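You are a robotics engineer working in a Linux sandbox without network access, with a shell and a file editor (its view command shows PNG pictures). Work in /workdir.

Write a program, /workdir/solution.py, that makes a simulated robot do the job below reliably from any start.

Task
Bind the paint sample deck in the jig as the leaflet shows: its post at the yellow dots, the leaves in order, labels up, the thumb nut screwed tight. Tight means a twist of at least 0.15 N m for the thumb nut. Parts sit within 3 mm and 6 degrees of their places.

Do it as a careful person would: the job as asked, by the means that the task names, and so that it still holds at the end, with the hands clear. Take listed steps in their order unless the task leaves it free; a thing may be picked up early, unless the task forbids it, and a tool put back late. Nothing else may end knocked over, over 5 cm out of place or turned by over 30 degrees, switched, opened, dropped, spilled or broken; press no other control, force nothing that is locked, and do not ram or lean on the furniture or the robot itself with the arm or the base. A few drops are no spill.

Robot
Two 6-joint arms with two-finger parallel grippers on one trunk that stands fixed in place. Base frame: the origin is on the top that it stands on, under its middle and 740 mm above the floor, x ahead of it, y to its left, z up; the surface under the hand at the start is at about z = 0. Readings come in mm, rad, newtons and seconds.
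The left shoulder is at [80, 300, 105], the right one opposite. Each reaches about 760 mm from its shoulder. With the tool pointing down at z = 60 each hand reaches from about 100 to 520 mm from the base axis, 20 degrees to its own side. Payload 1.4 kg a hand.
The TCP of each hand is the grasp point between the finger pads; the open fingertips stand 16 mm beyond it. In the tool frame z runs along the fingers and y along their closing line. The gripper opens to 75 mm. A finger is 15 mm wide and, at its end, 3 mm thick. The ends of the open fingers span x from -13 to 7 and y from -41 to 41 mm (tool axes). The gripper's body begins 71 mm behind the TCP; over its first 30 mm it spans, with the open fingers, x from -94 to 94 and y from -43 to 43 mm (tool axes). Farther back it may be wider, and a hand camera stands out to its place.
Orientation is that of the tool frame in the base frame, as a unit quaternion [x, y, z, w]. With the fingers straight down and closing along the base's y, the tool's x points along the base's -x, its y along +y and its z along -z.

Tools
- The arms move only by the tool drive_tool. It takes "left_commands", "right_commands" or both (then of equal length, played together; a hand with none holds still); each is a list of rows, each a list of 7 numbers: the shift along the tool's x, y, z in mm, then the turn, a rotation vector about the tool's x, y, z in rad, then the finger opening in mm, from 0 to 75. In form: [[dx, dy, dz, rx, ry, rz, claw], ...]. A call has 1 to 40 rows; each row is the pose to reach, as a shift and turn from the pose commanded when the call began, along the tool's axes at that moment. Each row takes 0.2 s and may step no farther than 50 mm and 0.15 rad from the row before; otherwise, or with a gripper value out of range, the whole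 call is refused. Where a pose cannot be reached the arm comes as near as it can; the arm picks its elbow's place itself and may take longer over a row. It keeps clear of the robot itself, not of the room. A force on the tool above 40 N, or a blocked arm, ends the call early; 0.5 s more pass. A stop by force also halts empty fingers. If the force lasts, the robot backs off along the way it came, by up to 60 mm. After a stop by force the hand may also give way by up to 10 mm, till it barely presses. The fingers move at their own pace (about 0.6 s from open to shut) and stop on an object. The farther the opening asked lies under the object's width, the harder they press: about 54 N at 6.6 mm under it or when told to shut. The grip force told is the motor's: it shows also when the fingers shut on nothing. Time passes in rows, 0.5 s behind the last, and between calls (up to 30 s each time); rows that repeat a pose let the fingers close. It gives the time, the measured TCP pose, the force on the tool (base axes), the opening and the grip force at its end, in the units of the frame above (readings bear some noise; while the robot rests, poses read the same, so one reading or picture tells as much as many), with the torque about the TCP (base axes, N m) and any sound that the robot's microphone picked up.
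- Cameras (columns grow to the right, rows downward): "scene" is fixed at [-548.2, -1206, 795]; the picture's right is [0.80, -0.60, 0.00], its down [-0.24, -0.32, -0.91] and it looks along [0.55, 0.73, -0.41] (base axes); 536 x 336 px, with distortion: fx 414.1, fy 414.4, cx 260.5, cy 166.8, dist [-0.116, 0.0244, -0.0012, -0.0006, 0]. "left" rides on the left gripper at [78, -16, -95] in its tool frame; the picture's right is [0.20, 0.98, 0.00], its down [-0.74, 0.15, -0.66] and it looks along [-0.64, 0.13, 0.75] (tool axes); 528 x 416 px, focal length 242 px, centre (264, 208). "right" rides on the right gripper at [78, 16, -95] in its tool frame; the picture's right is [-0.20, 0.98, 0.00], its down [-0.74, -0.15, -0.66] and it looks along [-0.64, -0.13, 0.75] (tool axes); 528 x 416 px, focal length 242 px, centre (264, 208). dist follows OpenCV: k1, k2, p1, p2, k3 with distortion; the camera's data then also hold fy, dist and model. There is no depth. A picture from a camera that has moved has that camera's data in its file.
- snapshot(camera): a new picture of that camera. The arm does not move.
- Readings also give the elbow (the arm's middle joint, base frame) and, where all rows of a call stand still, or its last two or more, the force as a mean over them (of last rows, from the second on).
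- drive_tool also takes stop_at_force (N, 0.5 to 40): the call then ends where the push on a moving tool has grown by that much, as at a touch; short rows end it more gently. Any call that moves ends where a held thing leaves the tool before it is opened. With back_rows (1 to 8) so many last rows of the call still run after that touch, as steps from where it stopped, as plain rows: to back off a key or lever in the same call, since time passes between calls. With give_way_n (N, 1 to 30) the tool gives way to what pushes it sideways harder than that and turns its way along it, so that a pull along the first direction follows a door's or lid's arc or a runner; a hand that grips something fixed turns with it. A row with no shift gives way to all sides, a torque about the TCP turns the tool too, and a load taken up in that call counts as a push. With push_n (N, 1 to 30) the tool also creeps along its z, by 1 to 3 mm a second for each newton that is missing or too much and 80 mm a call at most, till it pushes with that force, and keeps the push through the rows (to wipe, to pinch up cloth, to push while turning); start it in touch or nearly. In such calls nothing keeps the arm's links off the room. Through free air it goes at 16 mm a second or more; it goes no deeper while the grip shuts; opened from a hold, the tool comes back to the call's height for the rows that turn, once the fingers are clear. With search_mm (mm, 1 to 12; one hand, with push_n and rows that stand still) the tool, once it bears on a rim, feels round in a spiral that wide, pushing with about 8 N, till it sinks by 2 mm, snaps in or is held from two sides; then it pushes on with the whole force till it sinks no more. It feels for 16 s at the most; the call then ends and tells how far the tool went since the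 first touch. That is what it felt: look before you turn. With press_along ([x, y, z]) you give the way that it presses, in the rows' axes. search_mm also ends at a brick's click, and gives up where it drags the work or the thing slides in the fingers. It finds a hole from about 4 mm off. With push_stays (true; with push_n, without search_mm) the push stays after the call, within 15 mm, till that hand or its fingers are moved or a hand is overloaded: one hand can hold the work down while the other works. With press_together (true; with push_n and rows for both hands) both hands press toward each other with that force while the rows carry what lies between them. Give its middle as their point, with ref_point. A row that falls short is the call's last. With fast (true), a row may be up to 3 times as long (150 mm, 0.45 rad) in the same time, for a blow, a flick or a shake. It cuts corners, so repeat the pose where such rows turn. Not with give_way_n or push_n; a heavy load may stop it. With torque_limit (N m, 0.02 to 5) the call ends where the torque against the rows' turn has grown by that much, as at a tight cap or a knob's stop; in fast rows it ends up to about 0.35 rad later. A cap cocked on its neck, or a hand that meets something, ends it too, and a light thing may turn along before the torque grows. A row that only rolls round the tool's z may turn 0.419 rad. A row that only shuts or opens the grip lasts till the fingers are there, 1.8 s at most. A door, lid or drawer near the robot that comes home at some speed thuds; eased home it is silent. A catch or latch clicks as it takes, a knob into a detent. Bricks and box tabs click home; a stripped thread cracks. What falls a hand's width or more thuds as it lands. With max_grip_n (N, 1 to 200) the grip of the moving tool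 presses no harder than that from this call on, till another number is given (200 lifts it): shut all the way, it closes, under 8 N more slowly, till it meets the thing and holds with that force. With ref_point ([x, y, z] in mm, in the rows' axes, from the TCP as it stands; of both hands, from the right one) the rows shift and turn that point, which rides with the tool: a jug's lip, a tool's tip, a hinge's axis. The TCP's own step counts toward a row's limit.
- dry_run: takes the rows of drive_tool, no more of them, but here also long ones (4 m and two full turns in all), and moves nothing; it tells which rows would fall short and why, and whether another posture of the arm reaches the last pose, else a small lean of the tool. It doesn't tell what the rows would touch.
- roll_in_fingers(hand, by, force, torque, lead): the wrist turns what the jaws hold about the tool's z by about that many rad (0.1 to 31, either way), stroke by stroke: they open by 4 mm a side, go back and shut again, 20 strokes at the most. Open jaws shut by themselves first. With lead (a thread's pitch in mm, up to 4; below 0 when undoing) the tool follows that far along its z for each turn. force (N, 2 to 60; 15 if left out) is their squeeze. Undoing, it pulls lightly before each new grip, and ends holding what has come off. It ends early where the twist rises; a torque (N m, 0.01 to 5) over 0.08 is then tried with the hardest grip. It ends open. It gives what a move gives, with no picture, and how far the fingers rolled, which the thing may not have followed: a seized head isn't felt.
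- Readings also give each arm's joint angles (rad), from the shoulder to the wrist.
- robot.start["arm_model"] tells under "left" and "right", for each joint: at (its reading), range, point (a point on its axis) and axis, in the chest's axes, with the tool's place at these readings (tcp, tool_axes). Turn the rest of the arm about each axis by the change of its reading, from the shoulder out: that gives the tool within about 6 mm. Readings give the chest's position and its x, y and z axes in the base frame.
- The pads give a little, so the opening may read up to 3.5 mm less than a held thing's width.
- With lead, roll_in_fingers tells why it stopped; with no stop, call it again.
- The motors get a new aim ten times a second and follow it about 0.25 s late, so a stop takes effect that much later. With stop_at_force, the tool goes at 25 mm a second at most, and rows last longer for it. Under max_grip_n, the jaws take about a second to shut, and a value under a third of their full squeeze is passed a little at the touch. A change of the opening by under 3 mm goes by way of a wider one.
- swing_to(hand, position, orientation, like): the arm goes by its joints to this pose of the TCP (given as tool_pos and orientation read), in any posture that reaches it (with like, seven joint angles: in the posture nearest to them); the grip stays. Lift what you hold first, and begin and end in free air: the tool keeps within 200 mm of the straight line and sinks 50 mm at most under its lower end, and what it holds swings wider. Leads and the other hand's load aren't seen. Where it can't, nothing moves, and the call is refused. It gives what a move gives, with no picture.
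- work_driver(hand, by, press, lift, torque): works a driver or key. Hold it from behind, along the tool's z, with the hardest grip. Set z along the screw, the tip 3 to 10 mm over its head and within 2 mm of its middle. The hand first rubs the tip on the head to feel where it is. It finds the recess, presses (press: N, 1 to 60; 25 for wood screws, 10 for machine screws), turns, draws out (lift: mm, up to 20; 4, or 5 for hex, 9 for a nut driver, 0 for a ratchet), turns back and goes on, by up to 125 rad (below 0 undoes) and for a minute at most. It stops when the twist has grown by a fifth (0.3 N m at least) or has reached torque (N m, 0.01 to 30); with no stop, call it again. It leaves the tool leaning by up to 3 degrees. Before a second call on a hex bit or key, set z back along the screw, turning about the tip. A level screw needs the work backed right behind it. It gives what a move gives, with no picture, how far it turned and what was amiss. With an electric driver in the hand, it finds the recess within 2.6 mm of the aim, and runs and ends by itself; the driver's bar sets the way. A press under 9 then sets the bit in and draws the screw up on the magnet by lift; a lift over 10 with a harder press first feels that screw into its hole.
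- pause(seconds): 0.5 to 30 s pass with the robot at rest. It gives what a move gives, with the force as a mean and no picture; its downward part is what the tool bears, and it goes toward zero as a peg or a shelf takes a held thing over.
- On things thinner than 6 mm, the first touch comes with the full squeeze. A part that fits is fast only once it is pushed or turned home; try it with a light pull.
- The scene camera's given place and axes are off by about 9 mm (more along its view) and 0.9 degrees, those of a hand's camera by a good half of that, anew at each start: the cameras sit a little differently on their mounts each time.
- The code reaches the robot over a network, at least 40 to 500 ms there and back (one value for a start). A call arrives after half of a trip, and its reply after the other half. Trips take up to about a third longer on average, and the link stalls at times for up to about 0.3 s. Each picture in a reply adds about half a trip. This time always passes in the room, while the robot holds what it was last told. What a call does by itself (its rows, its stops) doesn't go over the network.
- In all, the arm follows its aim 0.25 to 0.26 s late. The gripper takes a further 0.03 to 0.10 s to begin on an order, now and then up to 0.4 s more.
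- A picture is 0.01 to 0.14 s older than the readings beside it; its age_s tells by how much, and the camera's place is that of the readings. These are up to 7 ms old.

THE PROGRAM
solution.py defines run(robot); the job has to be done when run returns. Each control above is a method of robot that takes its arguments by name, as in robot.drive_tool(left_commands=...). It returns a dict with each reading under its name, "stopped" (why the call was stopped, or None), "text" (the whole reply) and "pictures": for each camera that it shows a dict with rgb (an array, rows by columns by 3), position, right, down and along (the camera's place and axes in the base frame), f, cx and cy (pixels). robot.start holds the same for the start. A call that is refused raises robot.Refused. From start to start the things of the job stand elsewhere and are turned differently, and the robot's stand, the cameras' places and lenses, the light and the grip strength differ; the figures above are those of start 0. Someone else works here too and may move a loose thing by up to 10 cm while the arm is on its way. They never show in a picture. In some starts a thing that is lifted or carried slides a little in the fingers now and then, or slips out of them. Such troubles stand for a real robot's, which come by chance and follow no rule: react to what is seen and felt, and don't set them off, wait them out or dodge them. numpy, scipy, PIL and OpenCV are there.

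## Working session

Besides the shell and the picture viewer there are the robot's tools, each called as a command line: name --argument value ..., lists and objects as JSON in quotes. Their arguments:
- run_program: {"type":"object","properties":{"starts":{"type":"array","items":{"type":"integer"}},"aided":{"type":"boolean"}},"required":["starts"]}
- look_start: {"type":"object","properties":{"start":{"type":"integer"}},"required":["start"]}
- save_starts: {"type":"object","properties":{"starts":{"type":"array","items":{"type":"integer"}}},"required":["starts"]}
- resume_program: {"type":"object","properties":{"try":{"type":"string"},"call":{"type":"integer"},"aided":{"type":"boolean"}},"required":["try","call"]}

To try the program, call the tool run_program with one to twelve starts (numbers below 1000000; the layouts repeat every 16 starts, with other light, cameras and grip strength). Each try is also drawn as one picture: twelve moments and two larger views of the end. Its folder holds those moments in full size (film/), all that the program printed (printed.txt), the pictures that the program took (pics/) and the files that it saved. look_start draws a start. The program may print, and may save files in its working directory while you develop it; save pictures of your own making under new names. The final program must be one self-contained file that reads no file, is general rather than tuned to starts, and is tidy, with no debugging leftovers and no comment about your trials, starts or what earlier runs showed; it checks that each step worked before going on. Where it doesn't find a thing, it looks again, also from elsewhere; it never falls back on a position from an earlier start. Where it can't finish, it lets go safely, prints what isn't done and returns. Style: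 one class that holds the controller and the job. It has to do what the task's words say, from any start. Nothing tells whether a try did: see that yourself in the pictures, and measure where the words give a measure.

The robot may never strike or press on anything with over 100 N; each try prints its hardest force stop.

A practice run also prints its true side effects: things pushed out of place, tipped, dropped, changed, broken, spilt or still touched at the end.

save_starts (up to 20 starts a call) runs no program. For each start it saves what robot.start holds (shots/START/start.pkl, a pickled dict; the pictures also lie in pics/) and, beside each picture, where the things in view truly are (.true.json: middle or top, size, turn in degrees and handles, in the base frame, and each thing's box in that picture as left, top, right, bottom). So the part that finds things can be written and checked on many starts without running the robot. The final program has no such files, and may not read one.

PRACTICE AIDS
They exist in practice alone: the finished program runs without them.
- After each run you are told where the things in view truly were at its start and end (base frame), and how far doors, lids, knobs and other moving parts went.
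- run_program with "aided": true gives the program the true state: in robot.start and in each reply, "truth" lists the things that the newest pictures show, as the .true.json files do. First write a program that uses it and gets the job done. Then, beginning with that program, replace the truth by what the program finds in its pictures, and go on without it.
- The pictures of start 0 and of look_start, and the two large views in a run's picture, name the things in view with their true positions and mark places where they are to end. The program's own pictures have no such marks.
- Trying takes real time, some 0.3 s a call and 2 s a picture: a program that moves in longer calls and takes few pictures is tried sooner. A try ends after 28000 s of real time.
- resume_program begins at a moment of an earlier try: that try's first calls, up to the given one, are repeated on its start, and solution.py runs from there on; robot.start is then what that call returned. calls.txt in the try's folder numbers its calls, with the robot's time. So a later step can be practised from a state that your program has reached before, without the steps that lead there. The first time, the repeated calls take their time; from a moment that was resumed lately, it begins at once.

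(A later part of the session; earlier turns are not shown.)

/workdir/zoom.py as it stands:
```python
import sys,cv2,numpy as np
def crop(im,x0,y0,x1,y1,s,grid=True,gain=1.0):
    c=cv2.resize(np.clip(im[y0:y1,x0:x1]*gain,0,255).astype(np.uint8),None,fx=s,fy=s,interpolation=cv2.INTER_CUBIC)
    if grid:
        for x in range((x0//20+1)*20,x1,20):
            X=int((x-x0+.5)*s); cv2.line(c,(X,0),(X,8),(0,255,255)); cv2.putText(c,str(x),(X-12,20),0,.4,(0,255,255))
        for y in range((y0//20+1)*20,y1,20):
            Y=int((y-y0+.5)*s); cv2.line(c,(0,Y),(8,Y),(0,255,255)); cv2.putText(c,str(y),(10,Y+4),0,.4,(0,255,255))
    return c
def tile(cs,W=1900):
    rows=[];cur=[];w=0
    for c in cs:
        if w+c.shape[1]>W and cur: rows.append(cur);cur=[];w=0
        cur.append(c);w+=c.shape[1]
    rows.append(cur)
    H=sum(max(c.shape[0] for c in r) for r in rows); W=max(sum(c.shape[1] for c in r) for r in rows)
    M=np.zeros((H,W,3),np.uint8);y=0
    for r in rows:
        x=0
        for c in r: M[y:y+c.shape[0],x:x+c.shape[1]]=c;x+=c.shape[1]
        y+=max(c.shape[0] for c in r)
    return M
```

```bash
cd /workdir && sed -n '/^thumb nut call/,$p' runs/051_start401/dev.txt | cut -c1-130 | grep -v "width\|gap" | head -70; echo; sed -n '1,/^purple/p' runs/051_start407/dev.txt | cut -c1-130;  echo; sed -n '1,/^purple/p' runs/051_start415/dev.txt | cut -c1-130
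```

```text
thumb nut call 327 t 547 cpu 31
  dry (row 8: the arm would meet the robot's body; short by 6.0 mm and 0.017 rad; no clear postu
  dry (row 8: the arm would meet the robot's body; short by 6.0 mm and 0.017 rad; no clear postu
  dry (row 12: the arm would meet the robot's body; short by 4.0 mm and 0.035 rad; no clear post
  dry (row 8: the arm would meet the robot's body; short by 9.0 mm and 0.017 rad; no clear postu
  dry (row 11: the arm would meet the robot's body; short by 7.0 mm and 0.052 rad; no clear post
  dry (row 10: the arm would meet the robot's body; short by 10.0 mm and 0.017 rad; no clear pos
  dry (row 11: the arm would meet the robot's body; short by 5.0 mm and 0.035 rad; no clear post
  dry (row 11: the arm would meet the robot's body; short by 6.0 mm and 0.052 rad; no clear post
  dry (row 11: the arm would meet the robot's body; short by 10.0 mm and 0.017 rad; no clear pos
  dry (row 11: the arm would meet the robot's body; short by 11.0 mm and 0.035 rad; no clear pos
  dry (row 10: the arm would meet the robot's body; short by 15.0 mm and 0.087 rad; no clear pos
  dry (row 8: the arm would meet the robot's body; short by 4.0 mm and 0.017 rad; no clear postu
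  dry (row 9: the arm would meet the robot's body; short by 15.0 mm and 0.105 rad; no clear post
  dry (row 8: the arm would meet the robot's body; short by 8.0 mm and 0.052 rad; no clear postu
  dry (row 11: the arm would meet the robot's body; short by 4.0 mm and 0.017 rad; no clear post
  dry (row 11: the arm would meet the robot's body; short by 10.0 mm and 0.035 rad; no clear pos
  dry (row 11: the arm would meet the robot's body; short by 6.0 mm and 0.017 rad; no clear post
  dry (row 8: the arm would meet the robot's body; short by 12.0 mm and 0.07 rad; no clear postu
  dry (row 8: the arm would meet the robot's body; short by 18.0 mm and 0.105 rad; no clear post
  dry (row 8: the arm would meet the robot's body; short by 20.0 mm and 0.122 rad; no clear post
  dry (row 9: the arm would meet the robot's body; short by 16.0 mm and 0.0 rad; no clear postur
  dry (row 9: the arm would meet the robot's body; short by 22.0 mm and 0.0 rad; no clear postur
  dry (row 9: the arm would meet the robot's body; short by 26.0 mm and 0.0 rad; no clear postur
  dry (row 9: the arm would meet the robot's body; short by 50.0 mm and 0.052 rad; no clear post
  dry (row 9: the arm would meet the robot's body; short by 29.0 mm and 0.0 rad; no clear postur
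  dry (row 10: the arm would meet the robot's body; short by 27.0 mm and 0.052 rad; no clear pos
  dry (row 8: the arm would meet the robot's body; short by 18.0 mm and 0.105 rad; no clear post
  dry (row 12: the arm would meet the robot's body; short by 6.0 mm and 0.035 rad; no clear post
  dry (row 12: the arm would meet the robot's body; short by 7.0 mm and 0.052 rad; no clear post
  dry (row 9: the arm would meet the robot's body; short by 22.0 mm and 0.07 rad; no clear postu
  dry (row 7: the arm would meet the robot's body; short by 28.0 mm and 0.087 rad; no clear post
  dry (row 8: the arm would meet the robot's body; short by 47.0 mm and 0.087 rad; no clear post
  dry (row 7: the arm would meet the robot's body; short by 45.0 mm and 0.157 rad; no clear post
  dry (row 8: the arm would meet the robot's body; short by 16.0 mm and 0.017 rad; no clear post
  dry (row 6: the arm would meet the robot's body; short by 15.0 mm and 0.035 rad; no clear post
  dry (row 9: the arm would meet the robot's body; short by 40.0 mm and 0.052 rad; no clear post
  dry (row 8: the arm would meet the robot's body; short by 20.0 mm and 0.017 rad; no clear post
  dry (row 9: the arm would meet the robot's body; short by 23.0 mm and 0.017 rad; no clear post
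  dry (row 8: the arm would meet the robot's body; short by 10.0 mm and 0.035 rad; no clear post
  dry (row 8: the arm would meet the robot's body; short by 6.0 mm and 0.017 rad; no clear postu
  dry (row 8: the arm would meet the robot's body; short by 6.0 mm and 0.017 rad; no clear postu
  dry (row 12: the arm would meet the robot's body; short by 4.0 mm and 0.035 rad; no clear post
  dry (row 8: the arm would meet the robot's body; short by 9.0 mm and 0.017 rad; no clear postu
  dry (row 11: the arm would meet the robot's body; short by 7.0 mm and 0.052 rad; no clear post
  dry (row 10: the arm would meet the robot's body; short by 10.0 mm and 0.017 rad; no clear pos
  dry (row 11: the arm would meet the robot's body; short by 5.0 mm and 0.035 rad; no clear post
  dry (row 11: the arm would meet the robot's body; short by 6.0 mm and 0.052 rad; no clear post
  dry (row 11: the arm would meet the robot's body; short by 10.0 mm and 0.017 rad; no clear pos
  dry (row 11: the arm would meet the robot's body; short by 11.0 mm and 0.035 rad; no clear pos
  dry (row 10: the arm would meet the robot's body; short by 15.0 mm and 0.087 rad; no clear pos
  dry (row 8: the arm would meet the robot's body; short by 4.0 mm and 0.017 rad; no clear postu
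  dry (row 9: the arm would meet the robot's body; short by 15.0 mm and 0.105 rad; no clear post
  dry (row 8: the arm would meet the robot's body; short by 8.0 mm and 0.052 rad; no clear postu
  dry (row 11: the arm would meet the robot's body; short by 4.0 mm and 0.017 rad; no clear post
  dry (row 11: the arm would meet the robot's body; short by 10.0 mm and 0.035 rad; no clear pos
  dry (row 11: the arm would meet the robot's body; short by 6.0 mm and 0.017 rad; no clear post
  dry (row 8: the arm would meet the robot's body; short by 12.0 mm and 0.07 rad; no clear postu
  dry (row 8: the arm would meet the robot's body; short by 18.0 mm and 0.105 rad; no clear post
  dry (row 8: the arm would meet the robot's body; short by 20.0 mm and 0.122 rad; no clear post
  dry (row 9: the arm would meet the robot's body; short by 16.0 mm and 0.0 rad; no clear postur
  dry (row 9: the arm would meet the robot's body; short by 22.0 mm and 0.0 rad; no clear postur
  dry (row 9: the arm would meet the robot's body; short by 26.0 mm and 0.0 rad; no clear postur
  dry (row 9: the arm would meet the robot's body; short by 50.0 mm and 0.052 rad; no clear post
  dry (row 9: the arm would meet the robot's body; short by 29.0 mm and 0.0 rad; no clear postur
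  dry (row 10: the arm would meet the robot's body; short by 27.0 mm and 0.052 rad; no clear pos
  dry (row 8: the arm would meet the robot's body; short by 18.0 mm and 0.105 rad; no clear post
  dry (row 12: the arm would meet the robot's body; short by 6.0 mm and 0.035 rad; no clear post
  dry (row 12: the arm would meet the robot's body; short by 7.0 mm and 0.052 rad; no clear post
  dry (row 9: the arm would meet the robot's body; short by 22.0 mm and 0.07 rad; no clear postu

back cover call 0 t 0 cpu 1
  dry (row 11: the arm would meet the robot's body; short by 15.0 mm and 0.0 rad; no clear postu
  dry (row 11: the arm would meet the robot's body; short by 16.0 mm and 0.0 rad; no clear postu
  dry (row 12: the arm would meet the robot's body; short by 14.0 mm and 0.0 rad; no clear postu
  dry (row 10: the arm would meet the robot's body; short by 13.0 mm and 0.0 rad; no clear postu
  dry (row 12: the arm would meet the robot's body; short by 15.0 mm and 0.0 rad; no clear postu
  dry (row 10: the arm would meet the robot's body; short by 12.0 mm and 0.0 rad; no clear postu
  dry (row 12: the arm would meet the robot's body; short by 15.0 mm and 0.0 rad; no clear postu
  dry (row 10: the arm would meet the robot's body; short by 11.0 mm and 0.0 rad; no clear postu
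  dry (row 11: the arm would meet the robot's body; short by 12.0 mm and 0.0 rad; no clear postu
  plan right 19 15 [ 116.32 -106.7     3.61] 1 [56.  1. 20.] 19.0
    31 lifted 207/86/67 262/90/96 - [-235.2 -215.     4. ] [  -1.2    0.3 -101.6]
  grip [ 1.   0.2  0.   0.1  0.1 -0.1] 5.0 in hand [ 1.7 -0.2  2.5  0.  -0.4 -0.7] 0.86
    33 aside 207/84/93 462/80/96 - [-0.8 36.9 48.9] [ 1.4 -1.6 -0.2]
    35 over 207/85/95 335/82/99 - [-0.8 -0.3 38.6] [-0.4  0.1 -0.1]
    37 low 189/91/93 341/86/97 - [-0.4 -0.3  9. ] [-0.2 -0.1 -0.1]
    41 aim 186/86/92 345/83/98 - [-0.2  0.4  4.1] [-0.3  0.   0.6]
        miss [-0.3 -0.1]
    43 sunk 180/87/88 360/86/93 - [-0.8 -0.9 -1.1] [-0.8  1.2  0.2]
  PUSH [1.6 4.1]
    45 sunk 179/87/89 356/86/96 - [-0.7 -1.3 -0.4] [-0.1  1.1  0.1]
  PUSH [2.3 4.5]
    47 sunk 180/88/89 355/88/98 - [-0.6 -1.6 -0. ] [0.1 1.  0.1]
  PUSH [2.7 4.8]
    49 sunk 180/88/89 355/87/98 - [-0.6 -1.5 -0.5] [0.1 1.1 0.1]
  PUSH [2.2 4.5]
    51 sunk 180/89/90 354/87/97 - [-0.5 -1.8 -0. ] [0.  1.1 0.1]
  PUSH [2.7 4.9]
Trouble: the back cover won't go in.
   at 52
    54 aside 206/81/83 471/78/99 - [ 0.6 35.5 50.5] [ 0.4 -0.6  0.3]
    56 over 206/81/85 336/80/99 - [-1.8  1.7 40.3] [-0.5 -0.1  0.4]
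    59 low 186/77/84 339/88/97 - [-1.2 -1.3  8.5] [-0.1 -0.1  0.2]
    68 aim 185/88/91 343/84/97 - [-0.2 -0.6  4.4] [-0.1 -0.1  0.1]
        miss [-0.4 -1.2]
    77 aim 185/91/93 341/88/97 - [ 0.3 -0.2  4.7] [-0.1 -0.3  0.3]
        miss [ 0.1 -0.9]
    86 aim 187/89/92 346/86/98 - [0.6 0.  4.9] [ 0.  -0.4  0.4]
        miss [ 0.4 -0.7]
    88 sunk 183/87/91 355/88/100 - [ 0.3 -1.1 -0. ] [-0.2 -0.3  0.2]
  PUSH [2.7 2.1]
    90 sunk 180/86/92 355/89/99 - [ 0.2 -0.9 -0.8] [ 0.2 -0.4  0. ]
    93 done 229/88/90 428/86/75 - [-0.9  1.2 -1.4] [0.4 0.4 0.6]
purple leaf call 93 t 106 cpu 14

back cover call 0 t 0 cpu 1
  dry (row 7: the arm would meet the robot's body; short by 4.0 mm and 0.087 rad; no clear postu
  dry (row 6: the arm would meet the robot's body; short by 9.0 mm and 0.0 rad; no clear posture
  plan right 42 10 [ 107.93 -145.76    8.05] 9 [17.  0. -5.] 19.0
    27 lifted 158/80/74 - - [-272.  -233.6    2.9] [   7.4   -7.8 -138.5]
  grip [-0.  -0.3 -4.7 -0.2  0.4 -0.2] 45.0 in hand [-2.3  0.3 -3.6  0.8  3.2 -0.1] 0.8
  stage [243.3  -59.75  18.07] -179.95482185963834
  #28 STOP drive_tool stopped in row 4 (right hand): the held thing left the tool; the commanded pose is now the measured one
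Trouble: the back cover slipped out of the fingers.
   at 30
  dry (row 8: the arm would meet the robot's body; short by 9.0 mm and 0.244 rad; no clear postu
  dry (row 8: the arm would meet the robot's body; short by 9.0 mm and 0.244 rad; no clear postu
  dry (row 7: the arm would meet the robot's body; short by 9.0 mm and 0.244 rad; no clear postu
  plan right 44 0 [ 123.73 -150.04    9.64] 3 [18.  0. -5.] 19.0
    44 lifted 158/81/86 - - [-255.  -239.     5.7] [   4.8   -0.5 -136. ]
  grip [ 1.1  0.3 -0.3  0.   0.  -0.1] 45.3 in hand [0.4 0.1 0.3 0.3 0.6 0. ] 0.81
  stage [243.2  -59.84  13.74] 179.95738824462364
  dry (row 5: the arm would meet the other arm; short by 55.0 mm and 0.14 rad; no clear posture 
  plan left 40 10 [261.08 -59.94   7.78] 0 [56. -1. 20.] 19.0
    62 lifted 206/70/70 247/74/100 - [-129.5 -112.3    2.1] [  -0.5    0.7 -179.6]
  grip [ 0.6  1.  -0.  -0.6 -0.2  0.2] 5.0 in hand [ 0.2 -0.   0.1 -0.6 -0.6 -0.1] 0.71
    65 aside 207/66/93 456/75/99 - [ -0.7 -61.7  51.7] [-0.5 -1.   0.2]
    67 over 207/68/92 363/77/99 - [ 0.7 -0.3 41.5] [ 0.1 -0.6  0. ]
    70 low 189/78/92 367/82/99 - [0.3 1.  8.1] [ 0.4 -0.4  0.1]
    74 aim 189/73/91 382/82/99 - [0.8 0.  4.1] [ 0.5 -0.2 -0.5]
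        miss [0.4 0.6]
    77 aim 190/74/91 373/81/98 - [ 0.1 -0.5  3.5] [ 0.4 -0.1 -0.4]
        miss [-0.2  0. ]
    79 sunk 185/67/90 404/79/99 - [-0.7  0.2 -0.5] [ 0.9  0.9 -0.2]
  PUSH [2.2 4.1]
    81 sunk 187/66/88 402/81/99 - [-1.1  0.1 -1.1] [ 0.3  1.  -0.2]
  PUSH [1.6 3.8]
    83 sunk 181/66/90 396/79/99 - [-1.6  0.8 -0.8] [-0.4  1.  -0.2]
  PUSH [1.9 4. ]
    85 sunk 181/67/87 397/80/99 - [-1.5  0.9 -0.9] [-0.4  1.1 -0.1]
  PUSH [1.8 4.1]
    87 sunk 181/64/88 398/79/99 - [-1.4  1.  -0.7] [-0.4  1.   0. ]
  PUSH [2.  4.1]
Trouble: the back cover won't go in.
   at 88
    90 aside 205/66/93 462/78/99 - [ -0.7 -60.5  50.5] [-0.6 -0.2 -0.4]
    92 over 205/68/93 364/79/99 - [-2.3 -2.2 40.5] [ 0.3 -0.1 -0.3]
    95 low 187/70/91 366/77/99 - [0.6 1.2 8.4] [ 0.2 -0.1  0. ]
    104 aim 189/72/92 365/78/99 - [ 1.4 -0.3  5. ] [ 0.1 -0.1 -0.1]
        miss [0.9 0.4]
    112 aim 190/75/92 367/78/99 - [ 0.6 -1.   4.8] [-0.1  0.  -0.3]
        miss [ 0.1 -0.2]
    114 sunk 187/68/90 411/81/99 - [ 0.1  0.4 -1.6] [ 0.7  0.5 -0.4]
    117 done 226/77/90 437/86/77 - [0.2 0.2 0.7] [ 0.3 -0.1 -0.5]
purple leaf call 117 t 154 cpu 23
```

```bash
cd /workdir && sed -n '/^red leaf call/,/^thumb nut call/p' runs/051_start409/dev.txt | cut -c1-130; echo; sed -n '1,/^purple/p' runs/051_start403/dev.txt | cut -c1-150 | head -40;  echo; sed -n '1,/^purple/p' runs/051_start411/dev.txt | cut -c1-150 | head -30
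```

```text
red leaf call 203 t 309 cpu 20
  plan left -3 10 [328.15 230.47  21.99] 1 [19.  0. -5.] 19.0
    212 lifted 108/89/87 110/97/92 - [ -4.5 177.7  -0.9] [-0.1  0.  -2.4]
  grip [ 0.2  0.3 -1.  -0.1  0.1 -0.2] 45.0 in hand [ 0.5  0.2 -0.4 -0.1  0.3 -0.2] 0.9
    214 aside 108/99/75 69/84/83 52/84/100 [-2.7 63.9 23.1] [-0.4  0.1  0.9]
    216 over 108/99/79 52/94/100 - [-1.4  2.1  9.9] [ 0.3  0.1 -0.3]
    219 aim 108/99/84 52/96/94 - [ 0.7 -0.1  5.1] [ 0.6  0.7 -0.2]
        miss [0.2 0.3]
    221 sunk 108/97/86 50/92/99 - [ 0.5  0.1 -1.4] [ 1.2  1.3 -0.2]
  MISS [-1.31 -0.18  1.01]
    223 up 108/100/77 50/98/100 - [ 1.6 -0.4 10.6] [ 0.2 -0.1 -0.2]
    228 aim 108/97/86 50/96/100 - [ 2.4 -0.7  4.4] [0.5 0.2 0. ]
        miss [0. 0.]
    230 sunk 108/99/84 52/90/98 - [ 2.2 -0.5 -1.4] [1.1 0.7 0. ]
  MISS [-1.33 -0.18  1.03]
    232 up 108/99/77 52/96/100 - [ 2.3 -0.2 10. ] [ 0.1 -0.6  0.1]
    235 aim 108/100/84 54/94/100 - [1.2 1.  3. ] [ 0.7 -0.1  0. ]
        miss [-0.5 -0.1]
    237 sunk 108/97/84 52/96/100 - [ 1.3  1.1 -1.2] [1.  0.3 0. ]
  MISS [-1.24 -0.17  0.96]
    239 up 108/99/78 56/94/100 - [ 1.6  1.3 11.7] [ 0. -1.  0.]
    244 aim 108/100/82 49/95/100 - [ 0.2 -0.2  3.8] [0.2 0.1 0. ]
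        miss [-0.2  0.1]
    246 sunk 108/97/84 50/88/98 - [ 0.6 -0.4 -1.3] [0.6 0.6 0. ]
  MISS [-1.22 -0.17  0.95]
    248 up 108/99/78 51/96/100 - [ 0.8 -0.5 10.7] [-0.4 -0.7  0. ]
  stage [277.21 -59.93  14.51] 179.80759834363354
Trouble: the red leaf won't go over the post.
   at 252
  dry (row 2: the arm would meet the other arm; short by 8.0 mm and 0.0 rad; no clear posture re
  plan right 0 10 [260.05 -59.86   6.83] 0 [19.  0. -5.] 19.0
Trouble: the red leaf isn't where it was.
   at 257
  plan right -1 10 [167.89 -95.17   4.01] 1 [19.  0. -5.] 19.0
    271 lifted 117/83/52 168/90/94 - [-161.7 -143.3  -20.8] [-0.9  0.  -0.2]
  grip [ 0.  -0.  -4.1  0.4  0.1 -0.3] 45.0 in hand [ 0.1 -0.2 -4.5 -0.6  0.4  0.1] 0.84
    273 aside 112/97/71 57/78/95 - [ -3.8 -57.1  24. ] [ 0.7 -0.4  0.1]
    275 over 112/93/79 65/95/85 - [ 2.1 -2.7  7.3] [-0.2  0.2 -0.4]
    278 aim 111/96/83 57/98/68 - [ 0.6 -0.   5.1] [-0.1  0.4  0. ]
        miss [ 0.2 -0.6]
    280 sunk 112/85/75 60/100/96 - [ -0.   -0.5 -11.8] [-1.6  1.7  0. ]
    284 done 132/85/89 146/94/47 46/84/100 [-0.1 -0.5  0.6] [ 0.1  0.4 -0.3]
front cover call 284 t 436 cpu 29
  plan right -91 10 [ 317.67 -213.25   21.26] 1 [19.  0. -5.] 19.0
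    293 lifted 113/92/65 - - [ -67.5 -320.5   -3.2] [ -0.4  -0.2 -89.9]
  grip [ 0.3 -0.2  0.2  0.1  0.  -0.1] 45.3 in hand [ 0.2 -0.1  1.9 -0.  -0.1 -0. ] 0.92
    295 aside 112/66/81 29/55/92 46/86/100 [ -0.2 -61.6  20.7] [-0.3  0.1  0.1]
    297 over 112/92/59 57/98/93 - [-0.7 -1.   9.5] [ 0.1  0.2 -0.3]
    300 aim 112/94/56 55/98/99 - [0.8 0.2 5.7] [-0.2  0.4 -0.2]
        miss [ 0.4 -0.4]
    302 sunk 113/89/56 59/96/92 - [ 0.  -0.8 -9.9] [-1.9  1.8 -0.2]
    306 done 131/98/85 143/93/37 - [-0.2  2.6  1.8] [ 0.  -0.5  1.4]
  dry (row 3: the arm would meet the other arm; short by 67.0 mm and 0.035 rad; no clear posture
  plan left 1 5 [331.14  51.05  55.01] 0 [18.  0. -5.] 19.0
  RESEAT
    320 done 131/97/94 147/93/51 29/89/100 [ 0.9 -0.4  0.2] [0.  0.2 0.1]
washer call 320 t 494 cpu 32
  plan right 19 15 [ 247.67 -177.99   20.66] 6 [ 1.  1. -4.] 19.0
    331 lifted 42/92/96 166/88/78 - [-142.1 -227.6   -6.5] [ 0.8 -0.3]
  grip [ 0.4  0.7  0.8  0.   0.4 -0.2] 21.0 in hand [ 1.8  0.4  1.4  1.3  0.  -0.4] 0.93
  stage [228.46 -41.65  12.77] -123.18385292716073
  plan right 36 15 [230.2  -41.77   8.96] 0 [ 1.  0. -4.] 19.0
    346 lifted 44/70/96 145/86/91 - [-158.9  -95.   -26.1] [-0.5  0.9]
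  grip [-0.5  0.3 -2.3  0.1  0.3 -0.2] 20.2 in hand [-0.7 -0.2 -2.6 -0.   0.3 -0.1] 0.7
    348 aside 44/68/67 111/86/95 32/100/100 [  1.1 -35.   21.5] [ 0.2 -0.6]
    350 over 45/62/71 95/77/91 19/100/100 [ 2.1 -3.4  8.7] [ 0.  -0.6]
    355 aim 45/66/68 96/77/81 14/100/100 [0.8 0.4 4.6] [ 0.  -0.4]
        miss [ 0.4 -0. ]
    357 sunk 45/66/61 99/82/80 - [ 0.  -0.4 -4.6] [-0.7  0.5]
  MISS [-2.08 -1.66  2.5 ]
    359 up 45/60/65 94/79/80 25/96/100 [ 0.7  0.4 10.6] [ 0.2 -1.2]
    366 aim 45/64/63 94/81/94 16/100/100 [3.3 2.8 3.2] [-0.2 -0.8]
        miss [0.2 0.1]
    368 sunk 45/73/68 94/78/90 - [ 3.5  2.9 -0.9] [-0.5 -0.4]
  MISS [-1.22 -0.98  1.49]
    370 up 44/59/68 93/77/94 31/100/100 [ 4.2  3.9 11.1] [ 0.2 -1.8]
    379 aim 45/68/67 98/81/93 13/100/100 [0.4 1.5 4.5] [-0.7  0.3]
        miss [0. 0.]
    381 sunk 45/73/60 101/82/88 - [-0.5  0.5 -6.2] [-1.3  1.3]
  MISS [-1.88 -1.5   2.32]
    383 up 45/62/64 97/82/92 13/100/100 [1.  1.8 3.9] [-0.6  0.2]
    392 aim 45/66/67 95/81/92 12/100/100 [2.7 1.3 2.4] [-1.3  0.3]
        miss [0.3 0.6]
    394 sunk 45/71/69 96/79/89 - [ 2.7  1.3 -1.6] [-1.6  0.7]
  MISS [-1.65 -1.32  2.03]
    396 up 45/71/74 95/80/92 29/96/100 [3.  1.8 9.1] [-1.  -0.1]
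  stage [258.9  -41.65  18.73] -127.57178559548781
Trouble: the washer won't go over the post.
   at 400
  plan right 52 15 [260.17 -39.49   6.81] 0 [ 1.  0. -4.] 19.0
    411 lifted 45/68/80 125/77/83 - [-129.5  -92.2  -26.2] [-0.3  0.6]
  grip [-0.3 -0.3 -2.6  0.2  0.3  0. ] 20.2 in hand [-0.8 -0.  -2.9  0.2  0.6  0. ] 0.69
    413 aside 45/68/69 119/88/98 32/100/100 [ -2.8 -32.4  23.1] [-0.1 -0.6]
    415 over 45/64/72 95/75/86 28/82/100 [ 3.1 -1.3 10.7] [-0.5 -0.3]
    417 aim 45/66/69 96/79/80 14/100/100 [1.1 0.5 5.1] [-0.1  0.6]
        miss [0.7 0.1]
    419 sunk 45/53/32 100/84/88 - [  0.3  -0.2 -11.9] [-1.2  2.5]
    423 done 64/73/81 94/75/94 25/76/100 [ 0.8 -0.5  0.2] [0.1 0.1]
thumb nut call 423 t 652 cpu 41

back cover call 0 t 0 cpu 0
  plan right 67 35 [ 598.68 -216.19    4.82] 4 [60. -1. 21.] 19.0
Trouble: the back cover isn't where it was.
   at 7
Trouble: the back cover isn't to be seen.
   at 31
Trouble: the back cover is out of reach.
   at 33
Trouble: the back cover is out of reach.
   at 35
Trouble: the back cover is out of reach.
   at 37
  plan right 16 35 [ 655.57 -236.37    8.28] 1 [57. -3. 21.] 11.0
    52 lifted 185/64/29 - - [ 260.7 -228.6   -1.5] [-2.3 -2.7 97.5]
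  grip [-0.2 -0.  -0.2  0.5  0.  -0.1] 4.9 in hand [-1.3 -0.6 -0.1  0.2  0.4  0.1] 0.64
  stage [168.69   6.23  38.71] -139.90565317242806
  dry (row 7: the arm would meet the other arm; short by 49.0 mm and 0.052 rad; no clear posture
  plan left 40 10 [199.67 -36.54   6.59] 0 [57. -1. 20.] 19.0
    68 lifted 183/84/67 399/87/94 - [-214.6  -32.     1.3] [  1.    0.5 119.7]
  grip [-0.4  0.4  0.5 -0.3 -0.2 -0.1] 5.1 in hand [ 0.3  0.2  2.6  0.  -0.4  0.2] 0.84
    70 aside 184/96/100 355/84/98 - [  0.9 -34.5  52.8] [ 0.1 -0.1 -0.1]
    72 over 184/95/100 204/61/100 - [-1.5 -0.6 38.9] [0.2 0.2 0.2]
    75 low 170/90/96 241/82/92 - [-0.2 -0.3  6.4] [-0.1  0.  -0.1]
    77 aim 171/89/96 239/81/92 - [ 0.7 -0.8  5.6] [-0.2 -0.1 -0.3]
        miss [ 0.2 -0.1]
    79 sunk 162/90/90 295/84/93 - [-0.6  0.5 -1.9] [-0.1  0.5 -0.1]
    82 done 214/71/92 346/79/64 - [-0.6  0.5  0.4] [ 0.3  0.1 -0.2]
purple leaf call 82 t 232 cpu 117

back cover call 0 t 0 cpu 0
  plan right 91 10 [ 436.13 -257.14   21.03] 11 [58. -0. 20.] 19.0
Trouble: the back cover isn't where it was.
   at 9
  plan right 92 10 [ 437.89 -255.63   21.02] 11 [58. -0. 20.] 19.0
Trouble: the back cover isn't where it was.
   at 16
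  plan right 92 10 [ 437.86 -255.93   21.54] 11 [58. -0. 20.] 19.0
Trouble: the back cover isn't where it was.
   at 23
  plan right 92 5 [ 437.71 -255.71   22.05] 12 [57. -0. 20.] 19.0
Trouble: the back cover isn't where it was.
   at 28
  plan right 92 10 [ 437.57 -255.71   22.07] 12 [58. -0. 20.] 19.0
Trouble: the back cover isn't where it was.
   at 35
  plan right 92 25 [ 437.77 -255.72   21.84] 12 [59. -0. 20.] 19.0
    47 lifted 61/93/87 - - [ 122.9 -314.4    8.8] [  6.2  11.3 -72.7]
  grip [ 0.8  1.1  0.3 -0.2 -0.2 -0.1] 4.8 in hand [ 1.   0.6  2.9  1.5 -0.2 -1.5] 0.93
    49 aside 61/93/95 291/85/100 - [-0.  57.8 46.3] [-0.4  0.8 -0.3]
    51 over 61/93/97 185/96/100 - [-3.2 -0.4 39.4] [-0.3  0.6  0.2]
    56 low 61/91/99 193/91/100 - [-0.2 -1.   7.8] [ 0.1  0.1 -0.2]
    60 aim 61/91/100 194/90/100 - [-0.2  0.5  3.5] [0.1 0.4 0. ]
        miss [-0.1 -0.1]
    62 sunk 60/85/100 206/90/100 - [-0.5 -0.  -1.3] [-0.1  0.6 -0.1]
  PUSH [1.4 2.8]
    64 sunk 58/81/100 200/92/100 - [ 1.1  0.7 -2.5] [0.  0.8 0.1]
    67 done 93/73/94 177/84/100 - [1.2 0.5 1.2] [-0.2 -2.  -0.3]
purple leaf call 67 t 103 cpu 24
```

```bash
cd /workdir && sed -n '/^thumb nut call/,$p' runs/051_start401/dev.txt | cut -c1-130 | grep -v "width\|gap" | awk '/dry/{n++; next} {if(n) print "  ("n" dry)"; n=0; print}' | head -40; cat ov.py; sed -n 84,110p lab.py
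```

```text
thumb nut call 327 t 547 cpu 31
  (415 dry)
  plan right -75 30 [ 151.02 -314.98   13.1 ] 2 [  2.   0. -10.] 9.0
    755 lifted 36/91/100 - - [-234.4 -367.4  -28.1] [-3.1  5. ]
  grip [ 2.   0.5 -1.3  0.   0.2  0.1] 24.8 in hand [ 1.1 -0.4 -1.2 -1.   1.5 -0.5] 0.92
  stage [232.04 -37.73  19.28] -123.1939461448337
  plan right 37 15 [229.54 -39.57  18.06] 0 [ -1.   0. -11.] 19.0
    769 lifted 42/97/79 128/93/88 - [-156.6  -86.9  -30.6] [0.  0.5]
  grip [-0.4  0.5 -1.   0.2 -0.1  0.3] 24.5 in hand [-0.4 -0.1  0.2  0.4 -0.1 -0.3] 0.98
    771 aside 42/88/88 269/82/93 30/80/100 [-0.1 -2.6 19.9] [-0.2 -0.6]
    773 over 43/93/76 264/83/96 - [-0.9 -2.1  1.9] [-1.1 -0.3]
    781 aim 42/88/78 267/84/96 10/90/100 [-1.4 -2.2  4.6] [-0.7 -0.3]
        miss [0.7 0.1]
    783 sunk 43/90/81 265/85/96 - [-1.5 -2.6  0.1] [-1.4 -0.2]
  FELT [ 0.03  0.62 -0.54]
    785 up 42/95/77 265/86/94 14/85/100 [-0.6 -1.5  5.6] [-0.7 -0.4]
    794 aim 43/90/75 258/84/96 - [ 1.  -0.1  2.6] [-0.6 -0.6]
        miss [0.7 0.2]
    796 sunk 43/86/73 255/85/93 - [1.4 0.4 0.4] [-0.7 -0.6]
  MISS [ 0.04  0.79 -0.68]
    798 up 43/88/74 254/83/95 - [2.3 1.5 6.3] [ 0.3 -0.8]
    805 aim 42/92/76 249/84/95 19/84/100 [1.6 1.1 6.2] [ 0.7 -0.7]
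        miss [0.7 0.8]
    807 aim 42/90/73 - - [1.2 0.7 6.1] [ 0.5 -0.8]
        miss [0.3 0.4]
    809 sunk 43/90/68 252/85/96 - [1.  0.3 0.9] [ 0.  -0.7]
  MISS [ 0.06  1.05 -0.9 ]
    811 up 43/88/72 254/82/95 16/87/100 [1.1 0.4 5.3] [ 0.6 -0.7]
    819 aim 43/90/72 269/82/97 12/75/100 [-1.2 -0.3  3.6] [ 0.5 -0.5]
        miss [-0.2  0.4]
    821 sunk 42/92/79 253/85/95 - [-0.3 -1.  -1.2] [ 0.  -0.6]
    825 done 69/91/90 121/84/87 - [0.  1.2 6.9] [1.  0.1]
  tighten left 110.0 -110.0 0
    828 above 68/95/94 276/81/94 - [0.8 0.8 5.9] [ 1.3 -0.6]
    830 stroke 68/97/89 267/80/93 - [0.7 0.8 5.9] [ 0.9 -0.8]
    837 stroke 68/97/91 267/77/92 - [ 1.4 -0.1  5.3] [ 0.6 -0.8]
    846 stroke 68/95/92 267/78/92 - [ 1.3 -0.1  4.9] [ 0.3 -0.9]
    854 stroke 68/94/90 266/79/92 - [ 0.9 -0.3  4.4] [ 0.2 -1.1]
    863 stroke 68/98/92 264/83/92 - [ 1.  -0.1  3.8] [ 0.  -1.1]
    872 stroke 68/97/91 266/80/92 - [ 1.  -0.2  3.3] [ 0.  -1.1]
from lab import *
# ov.py run:call ... : believed poses before the picture (cyan) of due part, jig, post; true pose (magenta) of the due part
ims=[]; s=1.25
for a in sys.argv[1:]:
    if ':' in a: run,a=a.split(':')
    c=int(a); b,arm,v,tr=at(run,c); tc=inverse(b.camera(arm))
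    im=overlay(v,[(t.shape,tc@b.placed(t)) for t in (b.due,b.jig,b.post) if t.base is not None and (t.parent is not b.jig or b.jig.base is not None)],s)
    cv2.putText(im,f'{run[-3:]}:{c}',(5,18),0,.6,(0,255,255),2); ims.append(im)
n=3 if len(ims)>4 else 2
while len(ims)%n: ims.append(0*ims[0])
cv2.imwrite('v/a.png',np.vstack([np.hstack(ims[i:i+n]) for i in range(0,len(ims),n)]))
def states(run):
    """binder states just before each snapshot of a run (cached), and its log"""
    import os,io,contextlib
    if run in _cache: return _cache[run]
    L=load(run); f='/tmp/st_%s.pkl'%run
    if not os.path.exists(f):
        S={}; box=[]
        class Rec(Replay):
            def __getattr__(s,name):
                c=Replay.__getattr__(s,name)
                def call(**k):
                    if name=='snapshot': S[s.n+1]=freeze(box[0]); __import__('gc').collect()
                    return c(**k)
                return call
        code=open(glob.glob(f'/workdir/runs/{run}*/solution.py')[0]).read(); g={'__name__':'sol'}; exec(compile(code.replace("open('dev.txt','w')","open('/dev/null','w')"),'sol','exec'),g); R=Rec(L,int(os.environ.get('STOP',10**9))); g['Logger']=lambda r:r
        init=g['DeckBinder'].__init__
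        def grab(s,r): box.append(s); init(s,r)
        g['DeckBinder'].__init__=grab
        if 'restore' in g:
            rs=g['restore']
            def grab2(*a): box.append(rs(*a)); return box[-1]
            g['restore']=grab2
        try: g['run'](R)
        except (Replay.End,SystemExit): pass
        pickle.dump(S,open(f,'wb'))
    _cache[run]=pickle.load(open(f,'rb')),L
    return _cache[run]
```

```bash
cd /workdir && ls && wc -l src/*.py && cat build.py ed.py && diff -r src old/src_051 && echo same
```

```text
base.py
build.py
bundle.py
calls.py
dev.py
e42.py
e50.py
e51.py
e52.py
e53.py
ed.py
err1.py
err2.py
fake.py
fing.pkl
fr1.py
fr2.py
fr3.py
g6.py
geo1.py
geo2.py
geo3.py
geo4.py
geo5.py
jig.pkl
jv.pkl
kin.py
lab.py
mkresume.py
mont.py
moved.py
obs.pkl
old
ov.py
ovw.sh
pics
pre.sh
runs
shots
solution.py
sp.py
src
start0
t1.py
t10.py
t11.py
t12.py
t13.py
t14.py
t15.py
t16.py
t17.py
t18.py
t2.py
t20.py
t21.py
t22.py
t23.py
t24.py
t25.py
t26.py
t27.py
t28.py
t29.py
t3.py
t30.py
t31.py
t32.py
t33.py
t34.py
t35.py
t36.py
t37.py
t38.py
t39.py
t4.py
t40.py
t41.py
t42.py
t43.py
t44.py
t45.py
t46.py
t47.py
t48.py
t49.py
t5.py
t50.py
t6.py
t7.py
t8.py
t9.py
tab.py
tails
v
zoom.py
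  134 src/10_geom.py
  105 src/20_shapes.py
  111 src/30_view.py
   96 src/40_things.py
  283 src/50_arm.py
   83 src/60_see.py
  136 src/62_track.py
   57 src/70_find.py
  156 src/72_plan.py
  395 src/74_hand.py
 1556 total
import sys,glob
"""build.py [tail files]: concatenates src/*.py (and dev tails) to solution.py"""
s=''.join(open(f).read() for f in sorted(glob.glob('/workdir/src/*.py')))
for f in sys.argv[1:]: s+='\n'+open(f).read()
open('/workdir/solution.py','w').write(s); compile(s,'s','exec'); print(len(s.splitlines()),'lines')
def sub(f,a,b,n=1):
    f='/workdir/src/'+f; s=open(f).read(); assert s.count(a)>=1,(f,a); open(f,'w').write(s.replace(a,b) if n==0 else s.replace(a,b,n))
def between(f,a,b,new):
    f='/workdir/src/'+f; s=open(f).read(); i=s.index(a); j=s.index(b,i) if b else len(s); open(f,'w').write(s[:i]+new+s[j:])
import glob
def S(a,b,n=1):
    fs=[f.split('/')[-1] for f in sorted(glob.glob('/workdir/src/*.py')) if a in open(f).read()]; assert fs,a
    for f in fs[:1 if n==1 else None]: sub(f,a,b,n)
def B(a,b,new):
    fs=[f.split('/')[-1] for f in sorted(glob.glob('/workdir/src/*.py')) if a in open(f).read()]; assert fs,a; between(fs[0],a,b,new)
same
```

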